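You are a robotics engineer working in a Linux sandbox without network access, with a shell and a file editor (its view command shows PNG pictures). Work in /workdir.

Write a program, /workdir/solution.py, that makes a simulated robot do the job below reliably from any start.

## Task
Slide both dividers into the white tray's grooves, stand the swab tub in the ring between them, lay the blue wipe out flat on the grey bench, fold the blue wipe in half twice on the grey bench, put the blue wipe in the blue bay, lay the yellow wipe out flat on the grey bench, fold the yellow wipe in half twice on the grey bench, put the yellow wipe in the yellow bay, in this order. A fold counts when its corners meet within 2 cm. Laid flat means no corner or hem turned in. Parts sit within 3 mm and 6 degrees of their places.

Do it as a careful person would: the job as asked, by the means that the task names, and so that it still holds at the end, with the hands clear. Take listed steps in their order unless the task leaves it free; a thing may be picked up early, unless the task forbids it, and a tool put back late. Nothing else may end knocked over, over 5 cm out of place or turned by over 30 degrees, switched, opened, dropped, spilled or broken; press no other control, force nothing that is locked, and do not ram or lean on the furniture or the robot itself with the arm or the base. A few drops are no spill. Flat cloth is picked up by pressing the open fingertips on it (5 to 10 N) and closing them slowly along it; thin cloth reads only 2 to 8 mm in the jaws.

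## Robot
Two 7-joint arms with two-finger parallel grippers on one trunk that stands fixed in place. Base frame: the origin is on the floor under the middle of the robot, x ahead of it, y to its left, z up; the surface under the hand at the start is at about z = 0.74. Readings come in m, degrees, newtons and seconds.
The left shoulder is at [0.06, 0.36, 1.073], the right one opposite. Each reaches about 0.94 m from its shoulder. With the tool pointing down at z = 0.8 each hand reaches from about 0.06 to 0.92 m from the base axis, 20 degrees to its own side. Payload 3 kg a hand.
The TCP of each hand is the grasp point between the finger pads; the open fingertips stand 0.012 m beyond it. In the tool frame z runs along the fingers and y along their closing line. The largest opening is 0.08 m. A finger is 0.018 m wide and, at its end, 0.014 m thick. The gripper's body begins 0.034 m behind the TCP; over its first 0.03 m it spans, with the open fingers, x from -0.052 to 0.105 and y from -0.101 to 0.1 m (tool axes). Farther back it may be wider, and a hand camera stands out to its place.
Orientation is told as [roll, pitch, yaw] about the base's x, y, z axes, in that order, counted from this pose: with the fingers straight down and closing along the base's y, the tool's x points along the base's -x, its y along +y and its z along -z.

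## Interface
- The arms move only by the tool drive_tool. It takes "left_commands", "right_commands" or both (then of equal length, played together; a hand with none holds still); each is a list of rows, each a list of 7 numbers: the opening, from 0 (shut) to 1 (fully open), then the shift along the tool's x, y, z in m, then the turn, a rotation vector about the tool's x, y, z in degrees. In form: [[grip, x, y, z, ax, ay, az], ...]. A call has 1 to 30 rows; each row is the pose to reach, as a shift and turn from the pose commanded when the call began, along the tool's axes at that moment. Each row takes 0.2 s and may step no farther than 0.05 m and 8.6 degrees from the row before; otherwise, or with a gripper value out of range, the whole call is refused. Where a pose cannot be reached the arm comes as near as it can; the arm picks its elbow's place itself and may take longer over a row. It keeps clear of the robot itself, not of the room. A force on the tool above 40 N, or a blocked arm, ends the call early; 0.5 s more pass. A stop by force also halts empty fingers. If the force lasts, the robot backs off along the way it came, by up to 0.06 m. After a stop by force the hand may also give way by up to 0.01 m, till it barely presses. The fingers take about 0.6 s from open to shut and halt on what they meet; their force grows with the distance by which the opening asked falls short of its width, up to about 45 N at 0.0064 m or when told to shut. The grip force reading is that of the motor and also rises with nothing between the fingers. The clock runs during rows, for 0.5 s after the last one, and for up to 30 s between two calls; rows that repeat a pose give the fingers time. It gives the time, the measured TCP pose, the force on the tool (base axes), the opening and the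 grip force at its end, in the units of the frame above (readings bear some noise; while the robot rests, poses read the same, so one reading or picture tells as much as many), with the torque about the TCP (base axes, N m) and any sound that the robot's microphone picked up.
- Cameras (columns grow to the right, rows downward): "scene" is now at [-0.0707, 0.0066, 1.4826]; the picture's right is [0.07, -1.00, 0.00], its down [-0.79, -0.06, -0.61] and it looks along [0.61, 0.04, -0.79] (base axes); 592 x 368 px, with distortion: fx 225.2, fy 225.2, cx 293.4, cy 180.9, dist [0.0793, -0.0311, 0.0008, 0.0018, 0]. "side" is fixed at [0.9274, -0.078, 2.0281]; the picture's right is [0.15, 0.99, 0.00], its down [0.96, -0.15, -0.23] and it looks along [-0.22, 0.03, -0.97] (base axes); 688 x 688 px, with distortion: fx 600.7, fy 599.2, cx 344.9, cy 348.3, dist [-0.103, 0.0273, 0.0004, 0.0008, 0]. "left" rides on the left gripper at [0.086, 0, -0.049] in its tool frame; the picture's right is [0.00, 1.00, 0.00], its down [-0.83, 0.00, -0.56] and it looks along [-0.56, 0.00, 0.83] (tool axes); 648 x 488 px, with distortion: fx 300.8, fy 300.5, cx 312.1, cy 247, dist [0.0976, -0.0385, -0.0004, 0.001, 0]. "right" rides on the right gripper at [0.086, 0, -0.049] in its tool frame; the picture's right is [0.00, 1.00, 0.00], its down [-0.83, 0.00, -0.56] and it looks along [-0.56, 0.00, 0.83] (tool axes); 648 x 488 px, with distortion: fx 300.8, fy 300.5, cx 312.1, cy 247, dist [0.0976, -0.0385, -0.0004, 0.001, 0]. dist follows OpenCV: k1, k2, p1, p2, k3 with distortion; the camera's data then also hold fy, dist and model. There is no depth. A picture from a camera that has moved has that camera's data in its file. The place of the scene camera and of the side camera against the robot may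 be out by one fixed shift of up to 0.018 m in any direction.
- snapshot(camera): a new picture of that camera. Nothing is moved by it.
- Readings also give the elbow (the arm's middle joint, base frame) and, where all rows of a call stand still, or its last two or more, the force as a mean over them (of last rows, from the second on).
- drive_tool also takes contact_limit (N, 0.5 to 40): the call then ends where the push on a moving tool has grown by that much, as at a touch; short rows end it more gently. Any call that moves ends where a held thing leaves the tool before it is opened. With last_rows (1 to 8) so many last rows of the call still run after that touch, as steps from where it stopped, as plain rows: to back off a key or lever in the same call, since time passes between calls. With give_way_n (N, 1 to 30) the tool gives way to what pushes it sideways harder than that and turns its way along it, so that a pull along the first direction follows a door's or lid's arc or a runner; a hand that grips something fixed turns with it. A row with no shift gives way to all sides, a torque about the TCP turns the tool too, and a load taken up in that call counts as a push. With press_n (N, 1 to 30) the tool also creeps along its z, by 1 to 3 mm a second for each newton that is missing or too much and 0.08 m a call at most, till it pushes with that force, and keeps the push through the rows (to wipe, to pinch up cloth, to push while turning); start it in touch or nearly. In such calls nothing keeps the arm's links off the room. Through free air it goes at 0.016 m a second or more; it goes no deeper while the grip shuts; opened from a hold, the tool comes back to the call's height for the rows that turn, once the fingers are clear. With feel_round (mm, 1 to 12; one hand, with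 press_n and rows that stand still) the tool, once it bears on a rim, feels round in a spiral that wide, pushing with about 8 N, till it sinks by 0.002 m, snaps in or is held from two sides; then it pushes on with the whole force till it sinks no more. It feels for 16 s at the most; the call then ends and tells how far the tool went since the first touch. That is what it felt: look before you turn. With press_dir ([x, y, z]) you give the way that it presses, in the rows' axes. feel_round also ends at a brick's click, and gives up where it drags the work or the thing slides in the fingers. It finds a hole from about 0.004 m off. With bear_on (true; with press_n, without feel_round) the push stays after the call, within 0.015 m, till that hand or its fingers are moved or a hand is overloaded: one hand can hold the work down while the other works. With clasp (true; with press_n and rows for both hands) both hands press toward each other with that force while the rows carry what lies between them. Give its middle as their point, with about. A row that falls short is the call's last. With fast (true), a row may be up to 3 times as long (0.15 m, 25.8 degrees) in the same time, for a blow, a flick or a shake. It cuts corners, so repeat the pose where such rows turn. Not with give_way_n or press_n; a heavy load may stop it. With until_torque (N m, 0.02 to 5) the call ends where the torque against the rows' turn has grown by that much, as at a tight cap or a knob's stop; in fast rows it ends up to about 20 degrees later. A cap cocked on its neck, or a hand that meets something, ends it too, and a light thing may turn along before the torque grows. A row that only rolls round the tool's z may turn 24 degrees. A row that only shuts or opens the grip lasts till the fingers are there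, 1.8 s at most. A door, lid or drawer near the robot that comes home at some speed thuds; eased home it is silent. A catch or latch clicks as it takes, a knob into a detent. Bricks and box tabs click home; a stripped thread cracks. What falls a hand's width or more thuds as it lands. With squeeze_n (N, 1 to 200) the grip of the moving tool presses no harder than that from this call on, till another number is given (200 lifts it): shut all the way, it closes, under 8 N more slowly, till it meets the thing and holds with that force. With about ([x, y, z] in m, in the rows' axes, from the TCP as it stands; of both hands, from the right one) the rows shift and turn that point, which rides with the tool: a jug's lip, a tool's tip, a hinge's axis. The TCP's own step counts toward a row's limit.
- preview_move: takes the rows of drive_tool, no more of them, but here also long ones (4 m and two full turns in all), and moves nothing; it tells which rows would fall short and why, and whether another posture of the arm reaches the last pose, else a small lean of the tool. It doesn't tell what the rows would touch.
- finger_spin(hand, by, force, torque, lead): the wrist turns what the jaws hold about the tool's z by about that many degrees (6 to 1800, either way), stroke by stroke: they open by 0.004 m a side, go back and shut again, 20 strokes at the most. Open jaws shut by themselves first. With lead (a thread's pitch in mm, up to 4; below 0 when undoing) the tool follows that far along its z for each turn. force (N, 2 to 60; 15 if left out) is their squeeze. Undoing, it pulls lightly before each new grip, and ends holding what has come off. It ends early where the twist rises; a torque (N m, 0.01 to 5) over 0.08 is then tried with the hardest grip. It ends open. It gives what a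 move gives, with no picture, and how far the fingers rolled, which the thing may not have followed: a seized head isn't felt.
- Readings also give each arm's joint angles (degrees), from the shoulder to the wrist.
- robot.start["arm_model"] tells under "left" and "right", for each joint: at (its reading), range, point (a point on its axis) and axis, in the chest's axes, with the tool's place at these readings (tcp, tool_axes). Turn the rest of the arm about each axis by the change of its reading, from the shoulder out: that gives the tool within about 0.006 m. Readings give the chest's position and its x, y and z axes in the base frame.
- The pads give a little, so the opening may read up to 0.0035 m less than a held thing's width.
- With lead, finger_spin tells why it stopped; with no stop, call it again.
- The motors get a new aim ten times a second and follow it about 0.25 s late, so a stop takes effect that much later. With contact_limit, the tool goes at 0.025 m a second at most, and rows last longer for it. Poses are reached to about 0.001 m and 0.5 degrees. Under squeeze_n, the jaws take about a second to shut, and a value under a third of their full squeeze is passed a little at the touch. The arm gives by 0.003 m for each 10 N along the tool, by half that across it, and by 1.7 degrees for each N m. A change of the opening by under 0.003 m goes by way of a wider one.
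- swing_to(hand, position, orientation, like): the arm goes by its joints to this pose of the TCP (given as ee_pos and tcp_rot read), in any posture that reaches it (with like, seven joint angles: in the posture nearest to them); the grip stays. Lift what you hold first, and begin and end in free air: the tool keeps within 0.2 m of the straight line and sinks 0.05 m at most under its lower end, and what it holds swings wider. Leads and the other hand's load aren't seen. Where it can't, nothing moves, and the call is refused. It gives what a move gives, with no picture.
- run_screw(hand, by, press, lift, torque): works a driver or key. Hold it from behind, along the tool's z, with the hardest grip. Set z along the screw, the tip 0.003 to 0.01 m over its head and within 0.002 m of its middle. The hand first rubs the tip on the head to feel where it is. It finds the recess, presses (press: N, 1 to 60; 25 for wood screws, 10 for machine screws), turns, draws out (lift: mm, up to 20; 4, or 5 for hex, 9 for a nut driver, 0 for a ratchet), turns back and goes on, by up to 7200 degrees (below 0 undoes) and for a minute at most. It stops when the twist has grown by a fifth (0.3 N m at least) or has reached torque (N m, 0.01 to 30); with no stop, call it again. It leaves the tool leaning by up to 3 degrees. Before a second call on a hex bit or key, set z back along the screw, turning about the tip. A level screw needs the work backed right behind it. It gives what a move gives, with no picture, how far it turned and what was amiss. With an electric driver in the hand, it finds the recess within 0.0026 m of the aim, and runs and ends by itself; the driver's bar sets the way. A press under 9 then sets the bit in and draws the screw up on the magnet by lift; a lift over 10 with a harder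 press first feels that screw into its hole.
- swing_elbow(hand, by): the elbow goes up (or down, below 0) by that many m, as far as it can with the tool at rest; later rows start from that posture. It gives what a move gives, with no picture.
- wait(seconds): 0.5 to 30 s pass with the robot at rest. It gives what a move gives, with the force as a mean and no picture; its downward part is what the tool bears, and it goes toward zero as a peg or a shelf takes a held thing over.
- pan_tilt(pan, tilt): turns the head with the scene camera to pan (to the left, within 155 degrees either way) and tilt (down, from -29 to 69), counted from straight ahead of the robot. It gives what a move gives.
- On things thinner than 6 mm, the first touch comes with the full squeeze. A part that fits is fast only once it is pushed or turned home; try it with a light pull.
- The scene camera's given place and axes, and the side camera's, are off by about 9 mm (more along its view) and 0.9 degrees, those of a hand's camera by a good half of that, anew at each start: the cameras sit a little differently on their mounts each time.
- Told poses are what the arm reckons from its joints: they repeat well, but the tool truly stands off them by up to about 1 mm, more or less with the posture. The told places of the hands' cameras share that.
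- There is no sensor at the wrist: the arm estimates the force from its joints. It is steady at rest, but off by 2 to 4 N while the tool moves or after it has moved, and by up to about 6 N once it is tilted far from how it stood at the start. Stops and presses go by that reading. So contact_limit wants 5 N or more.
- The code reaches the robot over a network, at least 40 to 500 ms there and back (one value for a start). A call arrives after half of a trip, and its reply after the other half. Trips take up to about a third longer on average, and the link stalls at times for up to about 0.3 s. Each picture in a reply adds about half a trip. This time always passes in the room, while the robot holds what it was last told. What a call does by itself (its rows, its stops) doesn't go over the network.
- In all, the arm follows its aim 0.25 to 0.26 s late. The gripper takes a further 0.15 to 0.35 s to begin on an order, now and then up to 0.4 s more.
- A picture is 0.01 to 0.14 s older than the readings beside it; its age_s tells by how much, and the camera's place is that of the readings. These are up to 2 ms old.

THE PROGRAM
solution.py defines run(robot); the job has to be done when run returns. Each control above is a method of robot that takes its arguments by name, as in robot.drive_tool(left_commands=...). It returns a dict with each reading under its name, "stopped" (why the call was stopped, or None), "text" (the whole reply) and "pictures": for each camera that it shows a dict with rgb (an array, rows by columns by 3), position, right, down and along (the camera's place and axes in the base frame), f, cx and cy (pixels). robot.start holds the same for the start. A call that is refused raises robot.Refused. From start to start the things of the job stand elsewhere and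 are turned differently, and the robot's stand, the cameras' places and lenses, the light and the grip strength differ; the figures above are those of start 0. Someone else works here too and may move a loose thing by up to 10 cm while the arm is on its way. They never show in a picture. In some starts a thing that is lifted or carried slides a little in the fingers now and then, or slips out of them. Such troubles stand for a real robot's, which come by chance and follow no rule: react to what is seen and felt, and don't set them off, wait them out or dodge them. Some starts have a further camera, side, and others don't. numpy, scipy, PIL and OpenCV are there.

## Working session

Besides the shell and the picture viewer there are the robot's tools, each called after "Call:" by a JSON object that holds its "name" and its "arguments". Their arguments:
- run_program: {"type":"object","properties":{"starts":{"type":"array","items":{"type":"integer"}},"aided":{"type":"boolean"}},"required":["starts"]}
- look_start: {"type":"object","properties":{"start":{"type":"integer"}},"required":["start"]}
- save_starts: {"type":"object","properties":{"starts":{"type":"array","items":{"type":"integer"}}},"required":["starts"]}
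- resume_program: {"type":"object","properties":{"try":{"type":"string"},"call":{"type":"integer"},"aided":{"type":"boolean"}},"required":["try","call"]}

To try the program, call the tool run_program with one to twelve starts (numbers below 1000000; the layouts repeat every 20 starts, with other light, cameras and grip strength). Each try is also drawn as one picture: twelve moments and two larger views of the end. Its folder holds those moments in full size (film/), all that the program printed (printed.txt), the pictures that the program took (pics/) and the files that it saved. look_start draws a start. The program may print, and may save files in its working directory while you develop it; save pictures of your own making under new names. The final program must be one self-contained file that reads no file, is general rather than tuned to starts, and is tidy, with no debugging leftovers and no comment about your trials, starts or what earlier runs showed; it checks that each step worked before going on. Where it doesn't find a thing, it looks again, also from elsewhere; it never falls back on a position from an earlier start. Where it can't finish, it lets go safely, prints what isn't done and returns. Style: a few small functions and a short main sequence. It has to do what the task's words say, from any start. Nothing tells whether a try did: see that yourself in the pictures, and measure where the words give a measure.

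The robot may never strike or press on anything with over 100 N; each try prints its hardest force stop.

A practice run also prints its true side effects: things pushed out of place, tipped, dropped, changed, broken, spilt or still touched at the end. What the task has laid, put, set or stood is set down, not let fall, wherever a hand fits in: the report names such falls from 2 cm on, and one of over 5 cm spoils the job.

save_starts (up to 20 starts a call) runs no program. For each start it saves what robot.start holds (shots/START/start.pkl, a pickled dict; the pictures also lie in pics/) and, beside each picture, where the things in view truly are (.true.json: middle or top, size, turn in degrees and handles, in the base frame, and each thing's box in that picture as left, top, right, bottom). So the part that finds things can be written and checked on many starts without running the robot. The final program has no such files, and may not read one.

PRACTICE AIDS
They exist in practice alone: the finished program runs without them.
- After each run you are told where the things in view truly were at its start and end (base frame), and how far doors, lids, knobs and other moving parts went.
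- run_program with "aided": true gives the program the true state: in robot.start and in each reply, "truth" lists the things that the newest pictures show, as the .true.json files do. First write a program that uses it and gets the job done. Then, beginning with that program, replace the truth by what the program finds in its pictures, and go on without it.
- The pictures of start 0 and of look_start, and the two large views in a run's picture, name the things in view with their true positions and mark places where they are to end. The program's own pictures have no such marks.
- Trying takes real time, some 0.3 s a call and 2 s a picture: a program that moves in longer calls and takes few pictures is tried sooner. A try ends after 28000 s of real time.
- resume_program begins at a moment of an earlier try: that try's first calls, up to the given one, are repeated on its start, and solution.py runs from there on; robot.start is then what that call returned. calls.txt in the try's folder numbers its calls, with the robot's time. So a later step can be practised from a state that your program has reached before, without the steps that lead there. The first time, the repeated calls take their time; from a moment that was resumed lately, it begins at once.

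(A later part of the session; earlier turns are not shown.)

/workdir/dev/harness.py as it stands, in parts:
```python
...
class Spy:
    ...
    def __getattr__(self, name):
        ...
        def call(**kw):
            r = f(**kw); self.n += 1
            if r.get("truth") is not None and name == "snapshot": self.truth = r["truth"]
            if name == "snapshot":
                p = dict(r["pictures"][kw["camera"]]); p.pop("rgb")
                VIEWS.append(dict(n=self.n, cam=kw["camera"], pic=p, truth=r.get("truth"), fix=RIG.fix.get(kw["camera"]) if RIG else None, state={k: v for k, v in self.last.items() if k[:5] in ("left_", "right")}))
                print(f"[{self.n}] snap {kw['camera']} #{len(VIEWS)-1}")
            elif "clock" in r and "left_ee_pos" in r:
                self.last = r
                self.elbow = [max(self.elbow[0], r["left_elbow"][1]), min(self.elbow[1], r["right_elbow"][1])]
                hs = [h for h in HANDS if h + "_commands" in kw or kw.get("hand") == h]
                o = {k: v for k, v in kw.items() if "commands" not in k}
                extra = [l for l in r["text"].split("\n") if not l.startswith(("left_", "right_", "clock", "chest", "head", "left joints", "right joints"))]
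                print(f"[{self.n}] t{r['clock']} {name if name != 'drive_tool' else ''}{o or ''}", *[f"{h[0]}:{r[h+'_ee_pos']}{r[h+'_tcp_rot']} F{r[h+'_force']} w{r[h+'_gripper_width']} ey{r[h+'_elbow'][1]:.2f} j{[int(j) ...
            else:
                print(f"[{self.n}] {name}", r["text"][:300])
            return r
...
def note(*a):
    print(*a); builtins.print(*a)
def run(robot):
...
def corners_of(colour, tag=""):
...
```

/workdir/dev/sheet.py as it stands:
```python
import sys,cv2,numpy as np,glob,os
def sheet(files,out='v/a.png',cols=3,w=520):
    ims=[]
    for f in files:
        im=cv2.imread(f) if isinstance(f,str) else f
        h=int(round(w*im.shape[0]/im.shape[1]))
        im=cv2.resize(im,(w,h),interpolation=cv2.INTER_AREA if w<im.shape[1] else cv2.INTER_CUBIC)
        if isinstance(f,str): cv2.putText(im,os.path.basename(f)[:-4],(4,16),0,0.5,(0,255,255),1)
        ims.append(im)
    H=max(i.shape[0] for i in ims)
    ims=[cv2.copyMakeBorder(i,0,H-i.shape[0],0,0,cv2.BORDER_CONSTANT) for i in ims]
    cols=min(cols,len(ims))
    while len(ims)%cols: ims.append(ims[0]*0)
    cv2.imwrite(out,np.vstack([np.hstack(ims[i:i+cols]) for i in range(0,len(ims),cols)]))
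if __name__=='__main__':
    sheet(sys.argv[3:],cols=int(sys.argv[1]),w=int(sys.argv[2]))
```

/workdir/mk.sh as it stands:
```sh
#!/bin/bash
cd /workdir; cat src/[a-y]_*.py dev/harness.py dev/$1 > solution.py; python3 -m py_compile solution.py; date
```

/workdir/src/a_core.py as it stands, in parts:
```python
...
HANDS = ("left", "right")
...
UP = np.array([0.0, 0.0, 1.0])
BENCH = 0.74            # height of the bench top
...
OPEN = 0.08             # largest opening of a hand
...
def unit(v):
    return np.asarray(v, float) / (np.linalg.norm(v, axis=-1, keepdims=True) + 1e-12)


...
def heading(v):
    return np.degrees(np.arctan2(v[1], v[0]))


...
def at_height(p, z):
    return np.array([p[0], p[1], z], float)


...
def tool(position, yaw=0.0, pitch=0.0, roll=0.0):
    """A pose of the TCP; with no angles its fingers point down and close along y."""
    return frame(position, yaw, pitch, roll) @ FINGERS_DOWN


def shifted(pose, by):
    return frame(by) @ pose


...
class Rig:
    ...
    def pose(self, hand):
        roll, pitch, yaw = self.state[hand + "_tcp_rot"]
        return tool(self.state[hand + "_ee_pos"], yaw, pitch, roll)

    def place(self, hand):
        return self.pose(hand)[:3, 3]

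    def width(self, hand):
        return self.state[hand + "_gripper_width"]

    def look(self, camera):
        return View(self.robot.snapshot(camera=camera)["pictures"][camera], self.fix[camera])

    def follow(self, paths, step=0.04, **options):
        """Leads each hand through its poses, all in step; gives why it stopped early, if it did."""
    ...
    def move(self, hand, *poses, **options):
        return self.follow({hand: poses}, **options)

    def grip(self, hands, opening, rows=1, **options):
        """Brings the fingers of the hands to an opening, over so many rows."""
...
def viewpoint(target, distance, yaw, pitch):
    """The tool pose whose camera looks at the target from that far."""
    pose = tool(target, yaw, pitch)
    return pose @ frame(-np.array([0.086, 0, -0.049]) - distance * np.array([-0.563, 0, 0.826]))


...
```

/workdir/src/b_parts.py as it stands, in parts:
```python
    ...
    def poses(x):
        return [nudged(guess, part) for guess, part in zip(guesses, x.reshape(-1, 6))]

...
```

View /workdir/v/a.png

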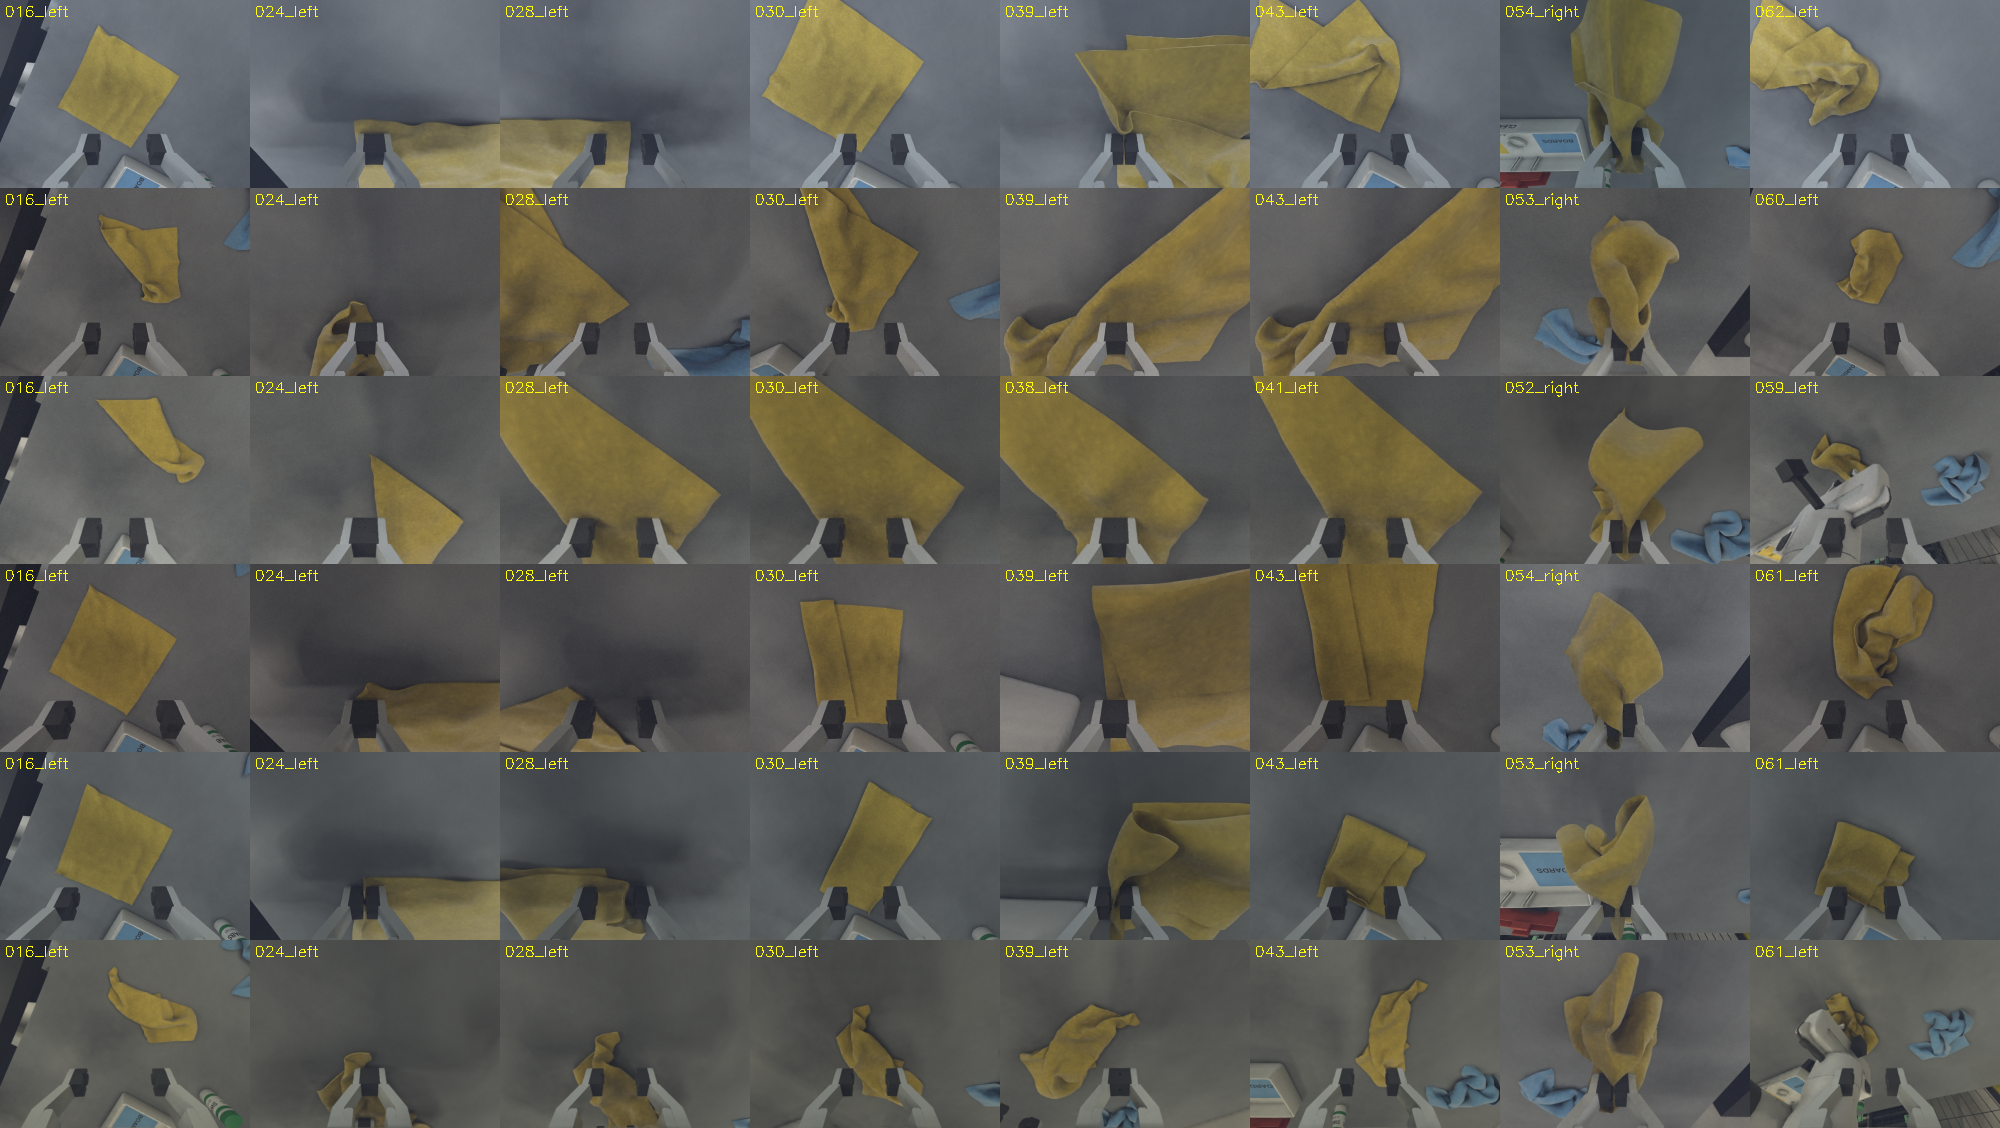

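```bash
cd /workdir; sed -i 's/"left joints", "right joints"))/"left joints", "right joints", "stops so far", "hardest press"))/' dev/harness.py; sed -n 10,14p runs/006_start7/calls.txt; cat > dev/x_cl3.py <<'EOF'

def pinch(rig, poses, opening=0.04, z=0.7515):
    for h in poses: rig.opening[h] = opening
    rig.follow({h: [shifted(p, UP * (0.82 - p[2, 3])), shifted(p, UP * (0.77 - p[2, 3]))] for h, p in poses.items()})
    rig.follow({h: [shifted(p, UP * (z - p[2, 3]))] for h, p in poses.items()}, step=0.005)
    f = [rig.state[h + "_force"][2] for h in poses]
    rig.grip(list(poses), 0.0, 3)
    note("pinch F", f, [rig.state[h + "_force"][2] for h in poses], "z", [rig.place(h)[2] for h in poses], "w", [rig.width(h) for h in poses])

def top(rig, c):
    rig.opening["left"] = OPEN
    rig.follow({"left": [shifted(rig.pose("left"), 0.06 * UP), viewpoint([c[0], c[1], BENCH], c[2], -90, 25)], "right": [shifted(rig.pose("right"), 0.06 * UP), tool([0.42, -0.32, 0.98], 45)]})
    rig.look("left")

def experiment(rig):
    C, m = corners_of("yellow", "flat")
    a, b = (C[1] + C[2]) / 2, (C[0] + C[3]) / 2
    e = unit(at_height(b - a, 0)); d = np.cross(UP, e)
    P = {"left": tool(a + 0.018 * e, heading(e)), "right": tool(b - 0.018 * e, heading(-e))}
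    pinch(rig, P)
    P = {h: rig.pose(h) for h in HANDS}
    rig.follow({h: [shifted(P[h], 0.135 * UP), shifted(P[h], 0.135 * UP + 0.08 * d)] for h in HANDS}, step=0.025)
    rig.look("left"); corners_of("yellow", "hang")
    rig.follow({h: [shifted(P[h], z * UP + s * d) for s, z in ((0.05, 0.10), (-0.04, 0.03), (-0.09, 0.006))] for h in HANDS}, step=0.02)
    rig.look("left")
    rig.grip(HANDS, 0.04, 1)
    rig.look("left")
    rig.follow({h: [shifted(rig.pose(h), 0.06 * UP)] for h in HANDS})
    top(rig, (m[0] - 0.04, m[1], 0.22))
    C, m = corners_of("yellow", "fold1")
    e = unit(at_height(C[0] + C[3] - C[1] - C[2], 0)); d = np.cross(UP, e)
    a = C.mean(0) - 0.056 * d
    pinch(rig, {"left": tool(a, heading(d))}, 0.05, 0.7525)
    p = rig.pose("left")
    rig.move("left", shifted(p, 0.135 * UP), shifted(p, 0.135 * UP + 0.08 * e), step=0.025)
    rig.look("left"); corners_of("yellow", "hang")
    rig.move("left", *[shifted(p, z * UP + s * e) for s, z in ((0.05, 0.10), (-0.04, 0.03), (-0.09, 0.008))], step=0.02)
    rig.look("left")
    rig.grip(["left"], 0.04, 1)
    rig.look("left")
    rig.move("left", shifted(rig.pose("left"), 0.06 * UP))
    top(rig, (m[0], m[1] + 0.04, 0.2))
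    C, m = corners_of("yellow", "fold2")
EOF
./mk.sh x_cl3.py; cat > sh.sh <<'EOF'
#!/bin/bash
# sheet of the newest run(s): sh.sh cols width [glob]
cd /workdir; g=${3:-$(ls -d runs/* | tail -1)}
python3 dev/sheet.py $1 $2 $(ls $g/pics/*.png | grep -v "side\|/000_")
grep -h '!!' $g/log.txt | sed 's/^\(\[[0-9]*\]\)[^!]*/\1/' | cut -c1-170 | head -${4:-8}
EOF
chmod +x sh.sh
```

```text
10 28.2 s drive_tool
11 31.3 s drive_tool
12 31.6 s snapshot
13 32.1 s snapshot
14 34.7 s drive_tool
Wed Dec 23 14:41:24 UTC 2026
```

Call:
{"name": "resume_program", "arguments": {"try": "006_start7", "call": 13, "aided": true}}

```text
start 7: the program ran to its end; ended at 82 s after 29 calls; force stops 0; side effects: none; picture: runs/007_start7/film.png
truly, at the start (base frame, m): red divider middle [0.805, -0.308, 0.774], turned -111.0 degrees; red divider middle [0.846, -0.324, 0.774], turned -111.0 degrees; swab tub middle [0.833, -0.005, 0.785], turned -55.0 degrees; blue wipe middle [0.664, 0.406, 0.757], its own corners [[0.613, 0.418, 0.741], [0.618, 0.336, 0.745], [0.721, 0.307, 0.744], [0.718, 0.497, 0.746]], 37% lying open; grey bench top [0.62, 0.052, 0.74], turned -90.0 degrees; blue bay top [0.64, -0.187, 0.744], turned 180.0 degrees; yellow wipe middle [0.735, 0.11, 0.755], its own corners [[0.754, 0.07, 0.741], [0.819, 0.146, 0.769], [0.664, 0.217, 0.741], [0.672, 0.008, 0.744]], 40% lying open; yellow bay top [0.64, -0.409, 0.744], turned 180.0 degrees; white tray middle [0.64, -0.298, 0.762], turned 180.0 degrees; black slotted rest middle [0.826, -0.316, 0.75], turned -111.0 degrees
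truly, at the end (base frame, m): red divider middle [0.805, -0.308, 0.774], turned -111.0 degrees; red divider middle [0.846, -0.324, 0.774], turned -111.0 degrees; swab tub middle [0.833, -0.005, 0.785], turned -55.0 degrees; blue wipe middle [0.664, 0.406, 0.757], its own corners [[0.613, 0.418, 0.741], [0.618, 0.336, 0.745], [0.721, 0.307, 0.744], [0.718, 0.497, 0.746]], 37% lying open; grey bench top [0.62, 0.052, 0.74], turned -90.0 degrees; blue bay top [0.64, -0.187, 0.744], turned 180.0 degrees; yellow wipe middle [0.395, 0.078, 0.75], its own corners [[0.459, 0.023, 0.749], [0.454, 0.048, 0.743], [0.441, 0.005, 0.742], [0.456, 0.028, 0.741]], 26% lying open; yellow bay top [0.64, -0.409, 0.744], turned 180.0 degrees; white tray middle [0.64, -0.298, 0.762], turned 180.0 degrees
flat d01,12,23,30,02,13 [245, 241, 243, 237, 349, 335] 0.98 0.751
pinch F [6.2, 9.5] [6.4, 10.5] z [np.float64(0.7539), np.float64(0.7537)] w [0.0025, 0.0022]
hang d01,12,23,30,02,13 [244, 14, 244, 18, 252, 237] 0.09 0.885
fold1 d01,12,23,30,02,13 [244, 10, 247, 10, 253, 238] 0.51 0.752
pinch F [3.3] [4.4] z [np.float64(0.7543)] w [0.0029]
hang d01,12,23,30,02,13 [36, 31, 34, 12, 38, 25] 0.09 0.897
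fold2 d01,12,23,30,02,13 [26, 45, 27, 10, 26, 20] 0.26 0.777
real 89 elbows [0.322, -0.3642]
```

```bash
cd /workdir; ./sh.sh 4 400
```

```text
(no output)
```

View /workdir/v/a.png

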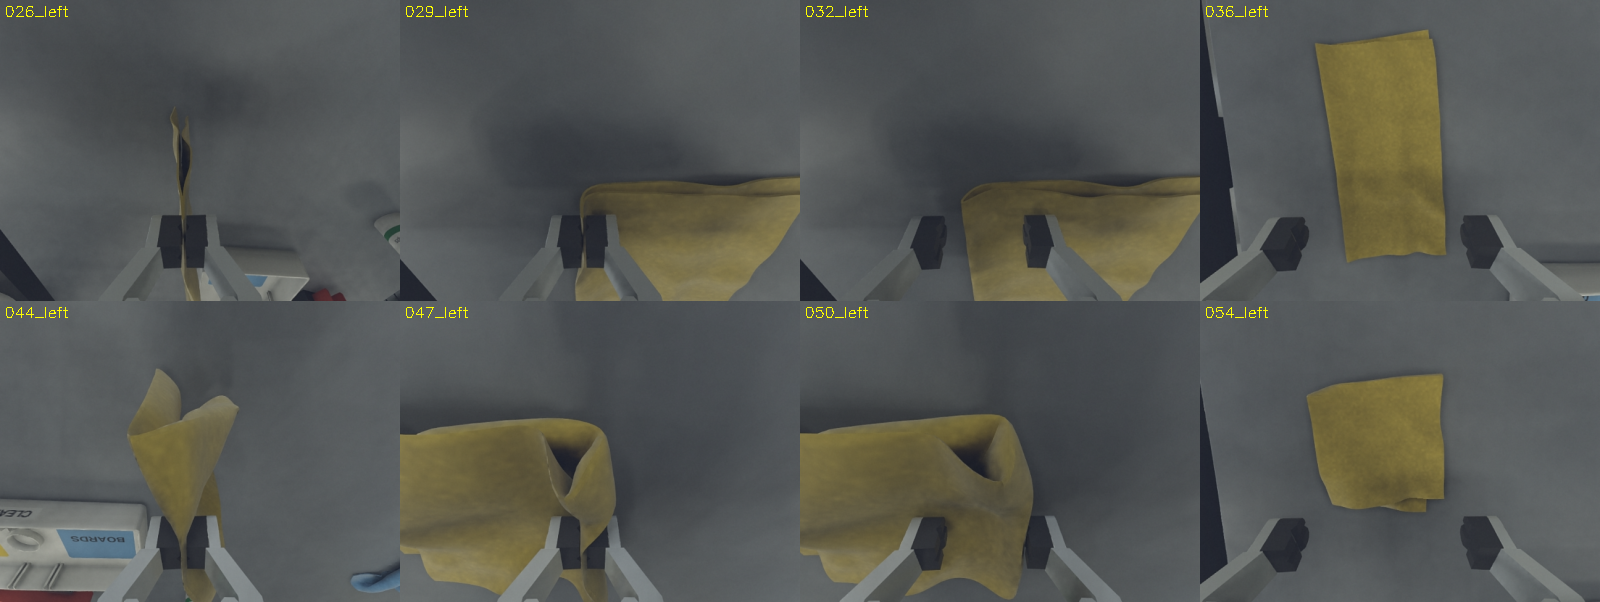

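```bash
cd /workdir && cat src/a_core.py
```

```text
"""Stocks a cleaning-kit tray: two dividers, a swab tub and two folded wipes."""
from itertools import combinations, product

import cv2
import numpy as np
from scipy.optimize import least_squares
from scipy.spatial import ConvexHull
from scipy.spatial.transform import Rotation

HANDS = ("left", "right")
SIDE = {"left": 1, "right": -1}
UP = np.array([0.0, 0.0, 1.0])
BENCH = 0.74            # height of the bench top
FINGERTIP = 0.012       # fingertips beyond the TCP
OPEN = 0.08             # largest opening of a hand


class Failed(Exception):
    """A step that could not be done."""


# ---------------------------------------------------------------- geometry

def unit(v):
    return np.asarray(v, float) / (np.linalg.norm(v, axis=-1, keepdims=True) + 1e-12)


def gap(a, b):
    return np.linalg.norm(np.asarray(a)[..., :2] - np.asarray(b)[..., :2], axis=-1)


def heading(v):
    return np.degrees(np.arctan2(v[1], v[0]))


def wrap(angle, period=360):
    return (angle + period / 2) % period - period / 2


def at_height(p, z):
    return np.array([p[0], p[1], z], float)


def frame(position, yaw=0.0, pitch=0.0, roll=0.0):
    pose = np.eye(4)
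    pose[:3, :3] = Rotation.from_euler("xyz", [roll, pitch, yaw], degrees=True).as_matrix()
    pose[:3, 3] = position
    return pose


FINGERS_DOWN = np.diag([-1.0, 1.0, -1.0, 1.0])


def tool(position, yaw=0.0, pitch=0.0, roll=0.0):
    """A pose of the TCP; with no angles its fingers point down and close along y."""
    return frame(position, yaw, pitch, roll) @ FINGERS_DOWN


def shifted(pose, by):
    return frame(by) @ pose


def nudged(pose, by):
    """The pose shifted and turned (rotation vector) in its own axes."""
    change = frame(by[:3])
    change[:3, :3] = Rotation.from_rotvec(by[3:]).as_matrix()
    return pose @ change


def placed(pose, points):
    return np.asarray(points, float) @ pose[:3, :3].T + pose[:3, 3]


def box(xs, ys, zs):
    return np.array(list(product(xs, ys, zs)), float)


def disc(radius, z=0.0, count=32):
    turn = np.linspace(0, 2 * np.pi, count, endpoint=False)
    return np.c_[radius * np.cos(turn), radius * np.sin(turn), np.full(count, z)]


# ---------------------------------------------------------------- pictures

CONTRAST = {"blue": (-1, 0, 1), "yellow": (0.5, 0.5, -1), "red": (1, -1, 0), "green": (-0.5, 1, -0.5)}


class View:
    """A picture with its camera; fix is the error of the camera's told pose."""

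    def __init__(self, picture, fix):
        self.lens = np.array([[picture["f"], 0, picture["cx"]],
                              [0, picture.get("fy", picture["f"]), picture["cy"]], [0, 0, 1.0]])
        self.dist = np.asarray(picture.get("dist", np.zeros(5)), float)
        self.told = frame(picture["position"])
        axes = np.array([picture["right"], picture["down"], picture["along"]], float).T
        self.told[:3, :3] = Rotation.from_matrix(axes).as_matrix()
        self.pose = nudged(self.told, fix)
        rgb = np.asarray(picture["rgb"], np.float32) + 8
        ratios = (rgb / rgb[..., 1:2])[::4, ::4].reshape(-1, 3)
        greys = ratios[np.ptp(ratios, axis=1) < 0.25]
        self.rgb = rgb / np.median(greys if len(greys) else ratios, axis=0)

    def rays(self, pixels):
        flat = cv2.undistortPointsIter(np.asarray(pixels, float).reshape(-1, 1, 2), self.lens,
                                       self.dist, None, None, (3, 30, 1e-6))[:, 0]
        return np.c_[flat, np.ones(len(flat))]

    def on_plane(self, pixels, z):
        eye, ways = self.pose[:3, 3], self.rays(pixels) @ self.pose[:3, :3].T
        return eye + ways * ((z - eye[2]) / np.minimum(ways[:, 2:], -0.05))

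    def pixels(self, points):
        seen = placed(np.linalg.inv(self.pose), points)
        x, y = np.moveaxis(seen[..., :2] / np.maximum(seen[..., 2:], 1e-3), -1, 0)
        k1, k2, p1, p2, k3 = self.dist
        r = np.minimum(x * x + y * y, 2.5)
        bend = 1 + r * (k1 + r * (k2 + r * k3))
        bent = np.stack([x * bend + 2 * p1 * x * y + p2 * (r + 2 * x * x),
                         y * bend + 2 * p2 * x * y + p1 * (r + 2 * y * y)], -1)
        return bent * np.diag(self.lens)[:2] + self.lens[:2, 2]

    def mask(self, colour):
        light = np.log(cv2.GaussianBlur(self.rgb, (0, 0), 0.8))
        red, blue = light[..., 0] - light[..., 1], light[..., 2] - light[..., 1]
        return {"blue": (blue - red > 0.18) & (blue > 0.02) & (red < -0.04),
                "yellow": (blue < -0.2) & (red > -0.04) & (red < -blue),
                "red": red - np.abs(blue) > 0.22,
                "green": (red < -0.22) & (blue < -0.1)}[colour]

    def blobs(self, colour, least=12):
        """The connected patches of a colour as masks, the largest first."""
        _, labels, stats, _ = cv2.connectedComponentsWithStats(self.mask(colour).astype(np.uint8))
        order = 1 + np.argsort(-stats[1:, cv2.CC_STAT_AREA])
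        return [labels == k for k in order[:12] if stats[k, cv2.CC_STAT_AREA] >= least]

    def middle(self, blob, z):
        return self.on_plane(np.argwhere(blob).mean(0)[::-1], z)[0]

    def area(self, blob, z):
        return cv2.contourArea(np.float32(self.on_plane(outline(blob), z)[:, :2]))

    def edge(self, blob, colour):
        """Rays through the outline of a patch, to a fraction of a pixel."""
        rim = outline(blob)
        along = unit(np.roll(rim, -3, 0) - np.roll(rim, 3, 0))
        outward = np.c_[-along[:, 1], along[:, 0]]
        probes = (rim[:, None] + np.linspace(-3, 3, 25)[:, None] * outward[:, None]).astype(np.float32)
        profile = cv2.remap(self.rgb @ np.float32(CONTRAST[colour]), probes, None, cv2.INTER_LINEAR)
        profile -= profile[:, -3:].mean(1, keepdims=True)
        step = np.maximum(profile[:, :3].mean(1), 1e-3)
        offset = np.clip(profile / step[:, None], 0, 1).sum(1) / 4 - 3.125
        keep = (rim > 4).all(1) & (rim < np.array(blob.shape[::-1]) - 5).all(1) & (step > np.median(step) / 2)
        return self.rays(rim + offset[:, None] * outward)[keep][::2]


def outline(mask):
    contours = cv2.findContours(mask.astype(np.uint8), cv2.RETR_EXTERNAL, cv2.CHAIN_APPROX_NONE)[0]
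    return max(contours, key=cv2.contourArea)[:, 0].astype(float)


def misfit(camera, rays, solids):
    """By how many pixels each ray passes outside the silhouette of convex solids."""
    gaps = []
    for solid in solids:
        seen = placed(np.linalg.inv(camera), solid)
        sides = ConvexHull(seen[:, :2] / np.maximum(seen[:, 2:], 0.01), qhull_options="QJ").equations
        gaps.append((rays @ sides.T).max(1))
    return 300 * np.min(gaps, axis=0)


def solve(residuals, spread):
    """Robust fit of parameters expected within spread of zero; gives them and the share that fits."""
    spread = np.asarray(spread, float)
    x = np.ones(len(spread))
    for scale in (8.0, 2.0, 0.7):
        x = least_squares(lambda x: np.r_[residuals((x - 1) * spread), x - 1], x, loss="cauchy",
                          f_scale=scale, diff_step=1e-4, max_nfev=15, ftol=1e-4).x
    return (x - 1) * spread, np.mean(np.abs(residuals((x - 1) * spread)) < 1.5)


# ---------------------------------------------------------------- the robot

class Rig:
    """The robot, moved by poses in the base frame."""

    def __init__(self, robot):
        self.robot = robot
        self.state = robot.start
        self.fix = {camera: np.zeros(6) for camera in HANDS + ("scene",)}
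        self.opening = {hand: min(self.width(hand), OPEN) for hand in HANDS}

    def pose(self, hand):
        roll, pitch, yaw = self.state[hand + "_tcp_rot"]
        return tool(self.state[hand + "_ee_pos"], yaw, pitch, roll)

    def place(self, hand):
        return self.pose(hand)[:3, 3]

    def width(self, hand):
        return self.state[hand + "_gripper_width"]

    def look(self, camera):
        return View(self.robot.snapshot(camera=camera)["pictures"][camera], self.fix[camera])

    def follow(self, paths, step=0.04, **options):
        """Leads each hand through its poses, all in step; gives why it stopped early, if it did."""
        marks = {hand: np.array([coordinates(hand, pose) for pose in [self.pose(hand), *path]])
                 for hand, path in paths.items()}
        legs = np.abs(np.diff(list(marks.values()), axis=1))
        counts = np.maximum(np.linalg.norm(legs[..., :3], axis=2) / step, legs[..., 3:].sum(2) / 8.4)
        ends = np.r_[0, np.cumsum(np.maximum(1, np.ceil(counts.max(0))))]
        rows = {hand: [tool(c[:3], *c[3:]) for c in
                       np.transpose([np.interp(np.arange(ends[-1] + 1), ends, m) for m in marks[hand].T])]
                for hand in paths}
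        for first in range(0, int(ends[-1]), 30):
            commands = {hand + "_commands": [row(self.opening[hand], poses[first], pose)
                                             for pose in poses[first + 1:first + 31]]
                        for hand, poses in rows.items()}
            self.state = self.robot.drive_tool(**commands, **options)
            if self.state["stopped"]:
                break
        return self.state["stopped"]

    def move(self, hand, *poses, **options):
        return self.follow({hand: poses}, **options)

    def grip(self, hands, opening, rows=1, **options):
        """Brings the fingers of the hands to an opening, over so many rows."""
        commands = {}
        for hand in hands:
            widths = np.linspace(self.opening[hand], opening, rows + 1)[1:]
            commands[hand + "_commands"] = [row(w, np.eye(4), np.eye(4)) for w in [*widths, opening]]
            self.opening[hand] = opening
        self.state = self.robot.drive_tool(**commands, **options)

    def travel(self, hand, pose, clear=0.15):
        """Goes to a pose by way of a height that is clear of the things on the bench."""
        ends = [self.pose(hand), pose]
        over = [shifted(end, UP * max(0.0, BENCH + clear - end[2, 3])) for end in ends]
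        stopped = self.move(hand, *over, pose)
        return not stopped and np.linalg.norm(self.place(hand) - pose[:3, 3]) < 0.006


def coordinates(hand, pose):
    """Position, yaw, pitch and roll of a tool pose, the yaw within the wrist's range."""
    roll, pitch, yaw = Rotation.from_matrix((pose @ FINGERS_DOWN)[:3, :3]).as_euler("xyz", degrees=True)
    middle = -55 * SIDE[hand]
    return np.r_[pose[:3, 3], middle + wrap(yaw - middle), pitch, roll]


def row(opening, start, pose):
    change = np.linalg.inv(start) @ pose
    turn = Rotation.from_matrix(change[:3, :3]).as_rotvec(degrees=True)
    return np.r_[np.clip(opening / OPEN, 0, 1), change[:3, 3], turn].tolist()


def viewpoint(target, distance, yaw, pitch):
    """The tool pose whose camera looks at the target from that far."""
    pose = tool(target, yaw, pitch)
    return pose @ frame(-np.array([0.086, 0, -0.049]) - distance * np.array([-0.563, 0, 0.826]))


def stretch(hand, pose):
    """Distance from the shoulder to the wrist; the arm is straight at 0.72."""
    axis = pose[:3, 2]
    arm = pose[:3, 3] - 0.207 * axis - [0.06, 0.36 * SIDE[hand], 1.073]
    return np.linalg.norm(arm - 0.088 * unit(arm - (arm @ axis) * axis))


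def reaching(hand, position, yaw, rise=0.1):
    """The most upright tool pose at a position from which the hand can still rise."""
    for lean in range(0, 55, 5):
        pose = tool(position, yaw, -lean)
        if max(stretch(hand, pose), stretch(hand, shifted(pose, rise * UP))) < 0.69 + lean / 2000:
            break
    return pose
```

```bash
cd /workdir && cat src/b_parts.py
```

```text
# ---------------------------------------------------------------- the tray and its parts

FLOOR = BENCH + 0.004                       # top of the tray's floor
BAY = {"blue": 0.111, "yellow": -0.111}     # middles of the bays, along the tray
GROOVES = (-0.029, 0.029)
LABEL = (box((-0.0527, 0.0527), (-0.0527, 0.0527), (0,))[:, None] + disc(0.007, count=16)).reshape(-1, 3)
DIVIDER = [np.r_[box((-0.0015, 0.0015), (-0.0848, 0.0848), (0.004, 0.039)),
                 box((-0.0015, 0.0015), (-0.081, 0.081), (0.0,))],
           box((-0.006, 0.006), (-0.022, 0.022), (0.039, 0.057))]
LID = [np.r_[disc(0.021, 0.074), disc(0.021, 0.09)]]
ON_BENCH = np.array([0.02, 0.02, 1e-5, 1e-5, 1e-5, 0.3])    # how a standing thing may differ from a guess


def over_bench(point):
    return 0.2 < point[0] < 1.03 and abs(point[1]) < 0.7


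def spot(view, colour, z, least=12):
    """The patches of a colour over the bench, each with its middle."""
    found = [(view.middle(blob, z), blob) for blob in view.blobs(colour, least)]
    return [(middle, blob) for middle, blob in found if over_bench(middle)]


def guess_tray(view):
    """The tray's rough pose: a blue and a yellow label with white floor between them."""
    best, brightest = None, 1.15 * np.median(view.rgb)
    labels = [[middle for middle, blob in spot(view, colour, FLOOR, 40) if 0.007 < view.area(blob, FLOOR) < 0.018]
              for colour in BAY]
    for blue, yellow in product(*labels):
        pose = frame((blue + yellow) / 2, heading(blue - yellow) - 90)
        floor = view.pixels(placed(pose, box((-0.05, -0.04, 0.04, 0.05), (-0.01, 0, 0.01), (0,))))
        light = np.median(cv2.remap(view.rgb, np.float32([floor]), None, cv2.INTER_LINEAR).min(2))
        if abs(gap(blue, yellow) - 2 * BAY["blue"]) < 0.035 and light > brightest:
            best, brightest = pose, light
    return best


def label_edges(view, tray):
    edges = []
    for colour, y in BAY.items():
        near = [blob for middle, blob in spot(view, colour, FLOOR, 400)
                if gap(middle, placed(tray, [0, y, 0])) < 0.065]
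        if near:
            edges.append((view, view.edge(near[0], colour), LABEL + [0, y, 0]))
    return edges


def calibrate(rig, hand, tray, poses, doubt):
    """Fits the hand camera's mounting error and the tray's pose to the labels seen from the poses."""
    edges = []
    for pose in poses:
        rig.travel(hand, pose)
        edges += label_edges(rig.look(hand), tray)
    if len(edges) <= len(poses):
        return None

    def residuals(x):
        return np.concatenate([misfit(nudged(view.told, x[:6]), rays, [placed(nudged(tray, x[6:]), label)])
                               for view, rays, label in edges])

    x, share = solve(residuals, [0.003] * 3 + [0.004] * 3 + [doubt, doubt, 1e-4, 1e-6, 1e-6, 5 * doubt])
    print("calib", hand, np.round(x, 4), share)  # DEV
    if share < 0.7:
        return None
    rig.fix[hand] = x[:6]
    return nudged(tray, x[6:])


def find_tray(rig):
    """Finds the tray and calibrates the right hand's camera on it."""
    for lookout in (None, (0.6, -0.3, BENCH), (0.6, -0.1, BENCH)):
        if lookout:
            rig.travel("right", viewpoint(lookout, 0.45, 0, 15))
        tray = guess_tray(rig.look("right" if lookout else "scene"))
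        if tray is not None:
            poses = [viewpoint(tray[:3, 3], *how) for how in ((0.3, -65, 10), (0.25, 0, 0), (0.3, 65, 10), (0.33, 0, 22))]
            tray = calibrate(rig, "right", tray, poses, 0.02)
        if tray is not None:
            return tray
    raise Failed("the tray was not found")


def fit_things(view, colour, blobs, model, guesses, spread):
    """Refines the poses of like things by the outlines of their patches; gives them and the share that fits."""
    rays = np.concatenate([view.edge(blob, colour) for blob in blobs] + [np.empty((0, 3))])
    if len(rays) < 20:
        return guesses, 0.0

    def poses(x):
        return [nudged(guess, part) for guess, part in zip(guesses, x.reshape(-1, 6))]

    x, share = solve(lambda x: misfit(view.pose, rays, [placed(p, solid) for p in poses(x) for solid in model]),
                     np.tile(spread, len(guesses)))
    print("fit", colour, [np.round(coordinates("right", p @ FINGERS_DOWN), 4).tolist() for p in poses(x)], round(share, 2))  # DEV
    return poses(x), share


def in_tray(tray, point):
    return (np.abs(placed(np.linalg.inv(tray), point)[:2]) < (0.09, 0.195)).all()


def dividers_in_rest(view, tray, count):
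    """Poses of the dividers that stand in the rest, the nearest first."""
    blobs = [blob for middle, blob in spot(view, "red", BENCH + 0.03, 150) if not in_tray(tray, middle)]
    if not blobs:
        return []
    points = view.on_plane(np.argwhere(np.any(blobs, 0))[::5, ::-1], BENCH + 0.03)
    yaw = wrap(heading(np.linalg.eigh(np.cov(points[:, :2].T))[1][:, 0]), 180)
    rest = frame(at_height(points.mean(0), BENCH + 0.006), yaw)
    guesses = [rest @ frame([0.044 * (k - (count - 1) / 2), 0, 0]) for k in range(count)]
    poses, share = fit_things(view, "red", blobs, DIVIDER, guesses, ON_BENCH)
    return poses if share > 0.6 else []


def take_divider(rig, tray, count):
    rig.opening["right"] = OPEN
    rig.travel("right", viewpoint(placed(tray, [0.17, 0, 0]), 0.36, 0, 0))
    poses = dividers_in_rest(rig.look("right"), tray, count)
    for _ in range(4):
        if not poses:
            return None
        divider = poses[0]
        grasp = reaching("right", placed(divider, [0, 0, 0.055]), heading(divider[:3, 0]))
        hover = grasp @ frame([0, 0, -0.06])
        if gap(hover[:3, 3], rig.place("right")) < 0.008:
            break
        rig.travel("right", hover, 0.11)
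        poses = dividers_in_rest(rig.look("right"), tray, count)
    rig.opening["right"] = 0.062
    rig.move("right", hover, grasp, step=0.02)
    rig.grip(["right"], 0.0)
    held = np.linalg.inv(rig.pose("right")) @ divider
    if not 0.038 < rig.width("right") < 0.047:
        return None
    rig.move("right", shifted(rig.pose("right"), 0.03 * UP), step=0.01)
    rig.move("right", shifted(rig.pose("right"), 0.07 * UP))
    return held


def held_divider(rig, held):
    view = rig.look("right")
    guess = rig.pose("right") @ held
    (pose,), share = fit_things(view, "red", view.blobs("red", 1000)[:1], DIVIDER, [guess], [0.002] * 3 + [0.03, 0.002, 0.03])
    return np.linalg.inv(rig.pose("right")) @ pose


def insert_divider(rig, tray, groove, count):
    held = take_divider(rig, tray, count)
    if held is None:
        raise Failed("no divider")
    seat = tray @ frame([0, groove, 0], -90)
    rig.travel("right", shifted(seat, 0.075 * UP) @ np.linalg.inv(held), 0.16)
    new = held_divider(rig, held)
    print("in hand change", np.round(coordinates("right", np.linalg.inv(held) @ new @ FINGERS_DOWN), 4))  # DEV
    goal = seat @ np.linalg.inv(held)
    rig.move("right", shifted(goal, 0.046 * UP), step=0.02)
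    rig.look("right")
    rig.move("right", shifted(goal, 0.044 * UP), shifted(goal, -0.003 * UP), contact_limit=10)
    print("depth short", rig.place("right") - goal[:3, 3])  # DEV
    rig.grip(["right"], 0.06)
    rig.move("right", shifted(rig.pose("right"), 0.1 * UP))


def standing_tub(view):
    lids = spot(view, "green", BENCH + 0.085, 100)
    if not lids:
        return None
    middle, blob = lids[0]
    (pose,), share = fit_things(view, "green", [blob], LID, [frame(at_height(middle, BENCH))], ON_BENCH * [1, 1, 1, 1, 1, 1e-4])
    return pose if share > 0.3 else None


def stand_tub(rig, tray):
    rig.opening["right"] = OPEN
    lids = spot(rig.look("scene"), "green", BENCH + 0.08, 4)
    rig.travel("right", viewpoint(lids[0][0] if lids else (0.8, -0.05, BENCH), 0.3, 20, -10), 0.18)
    tub = standing_tub(rig.look("right"))
    for _ in range(4):
        if tub is None:
            raise Failed("no tub")
        grasp = reaching("right", placed(tub, [0, 0, 0.081]), heading(tub[:2, 3] - [0.06, -0.36]))
        hover = grasp @ frame([0, 0, -0.06])
        if gap(hover[:3, 3], rig.place("right")) < 0.008:
            break
        rig.travel("right", hover, 0.13)
        tub = standing_tub(rig.look("right"))
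    rig.move("right", hover, grasp, step=0.02)
    rig.grip(["right"], 0.0)
    held = np.linalg.inv(rig.pose("right")) @ tub
    rig.look("right")
    goal = frame(tray[:3, 3], -60) @ np.linalg.inv(held)
    rig.travel("right", shifted(goal, 0.075 * UP), 0.165)
    rig.look("right")
    rig.move("right", shifted(goal, 0.02 * UP), step=0.02)
    rig.look("right")
    rig.move("right", shifted(goal, 0.018 * UP), shifted(goal, -0.003 * UP), contact_limit=7)
    print("depth short", rig.place("right") - goal[:3, 3])  # DEV
    rig.grip(["right"], 0.06)
    rig.move("right", shifted(rig.pose("right"), 0.1 * UP))
```

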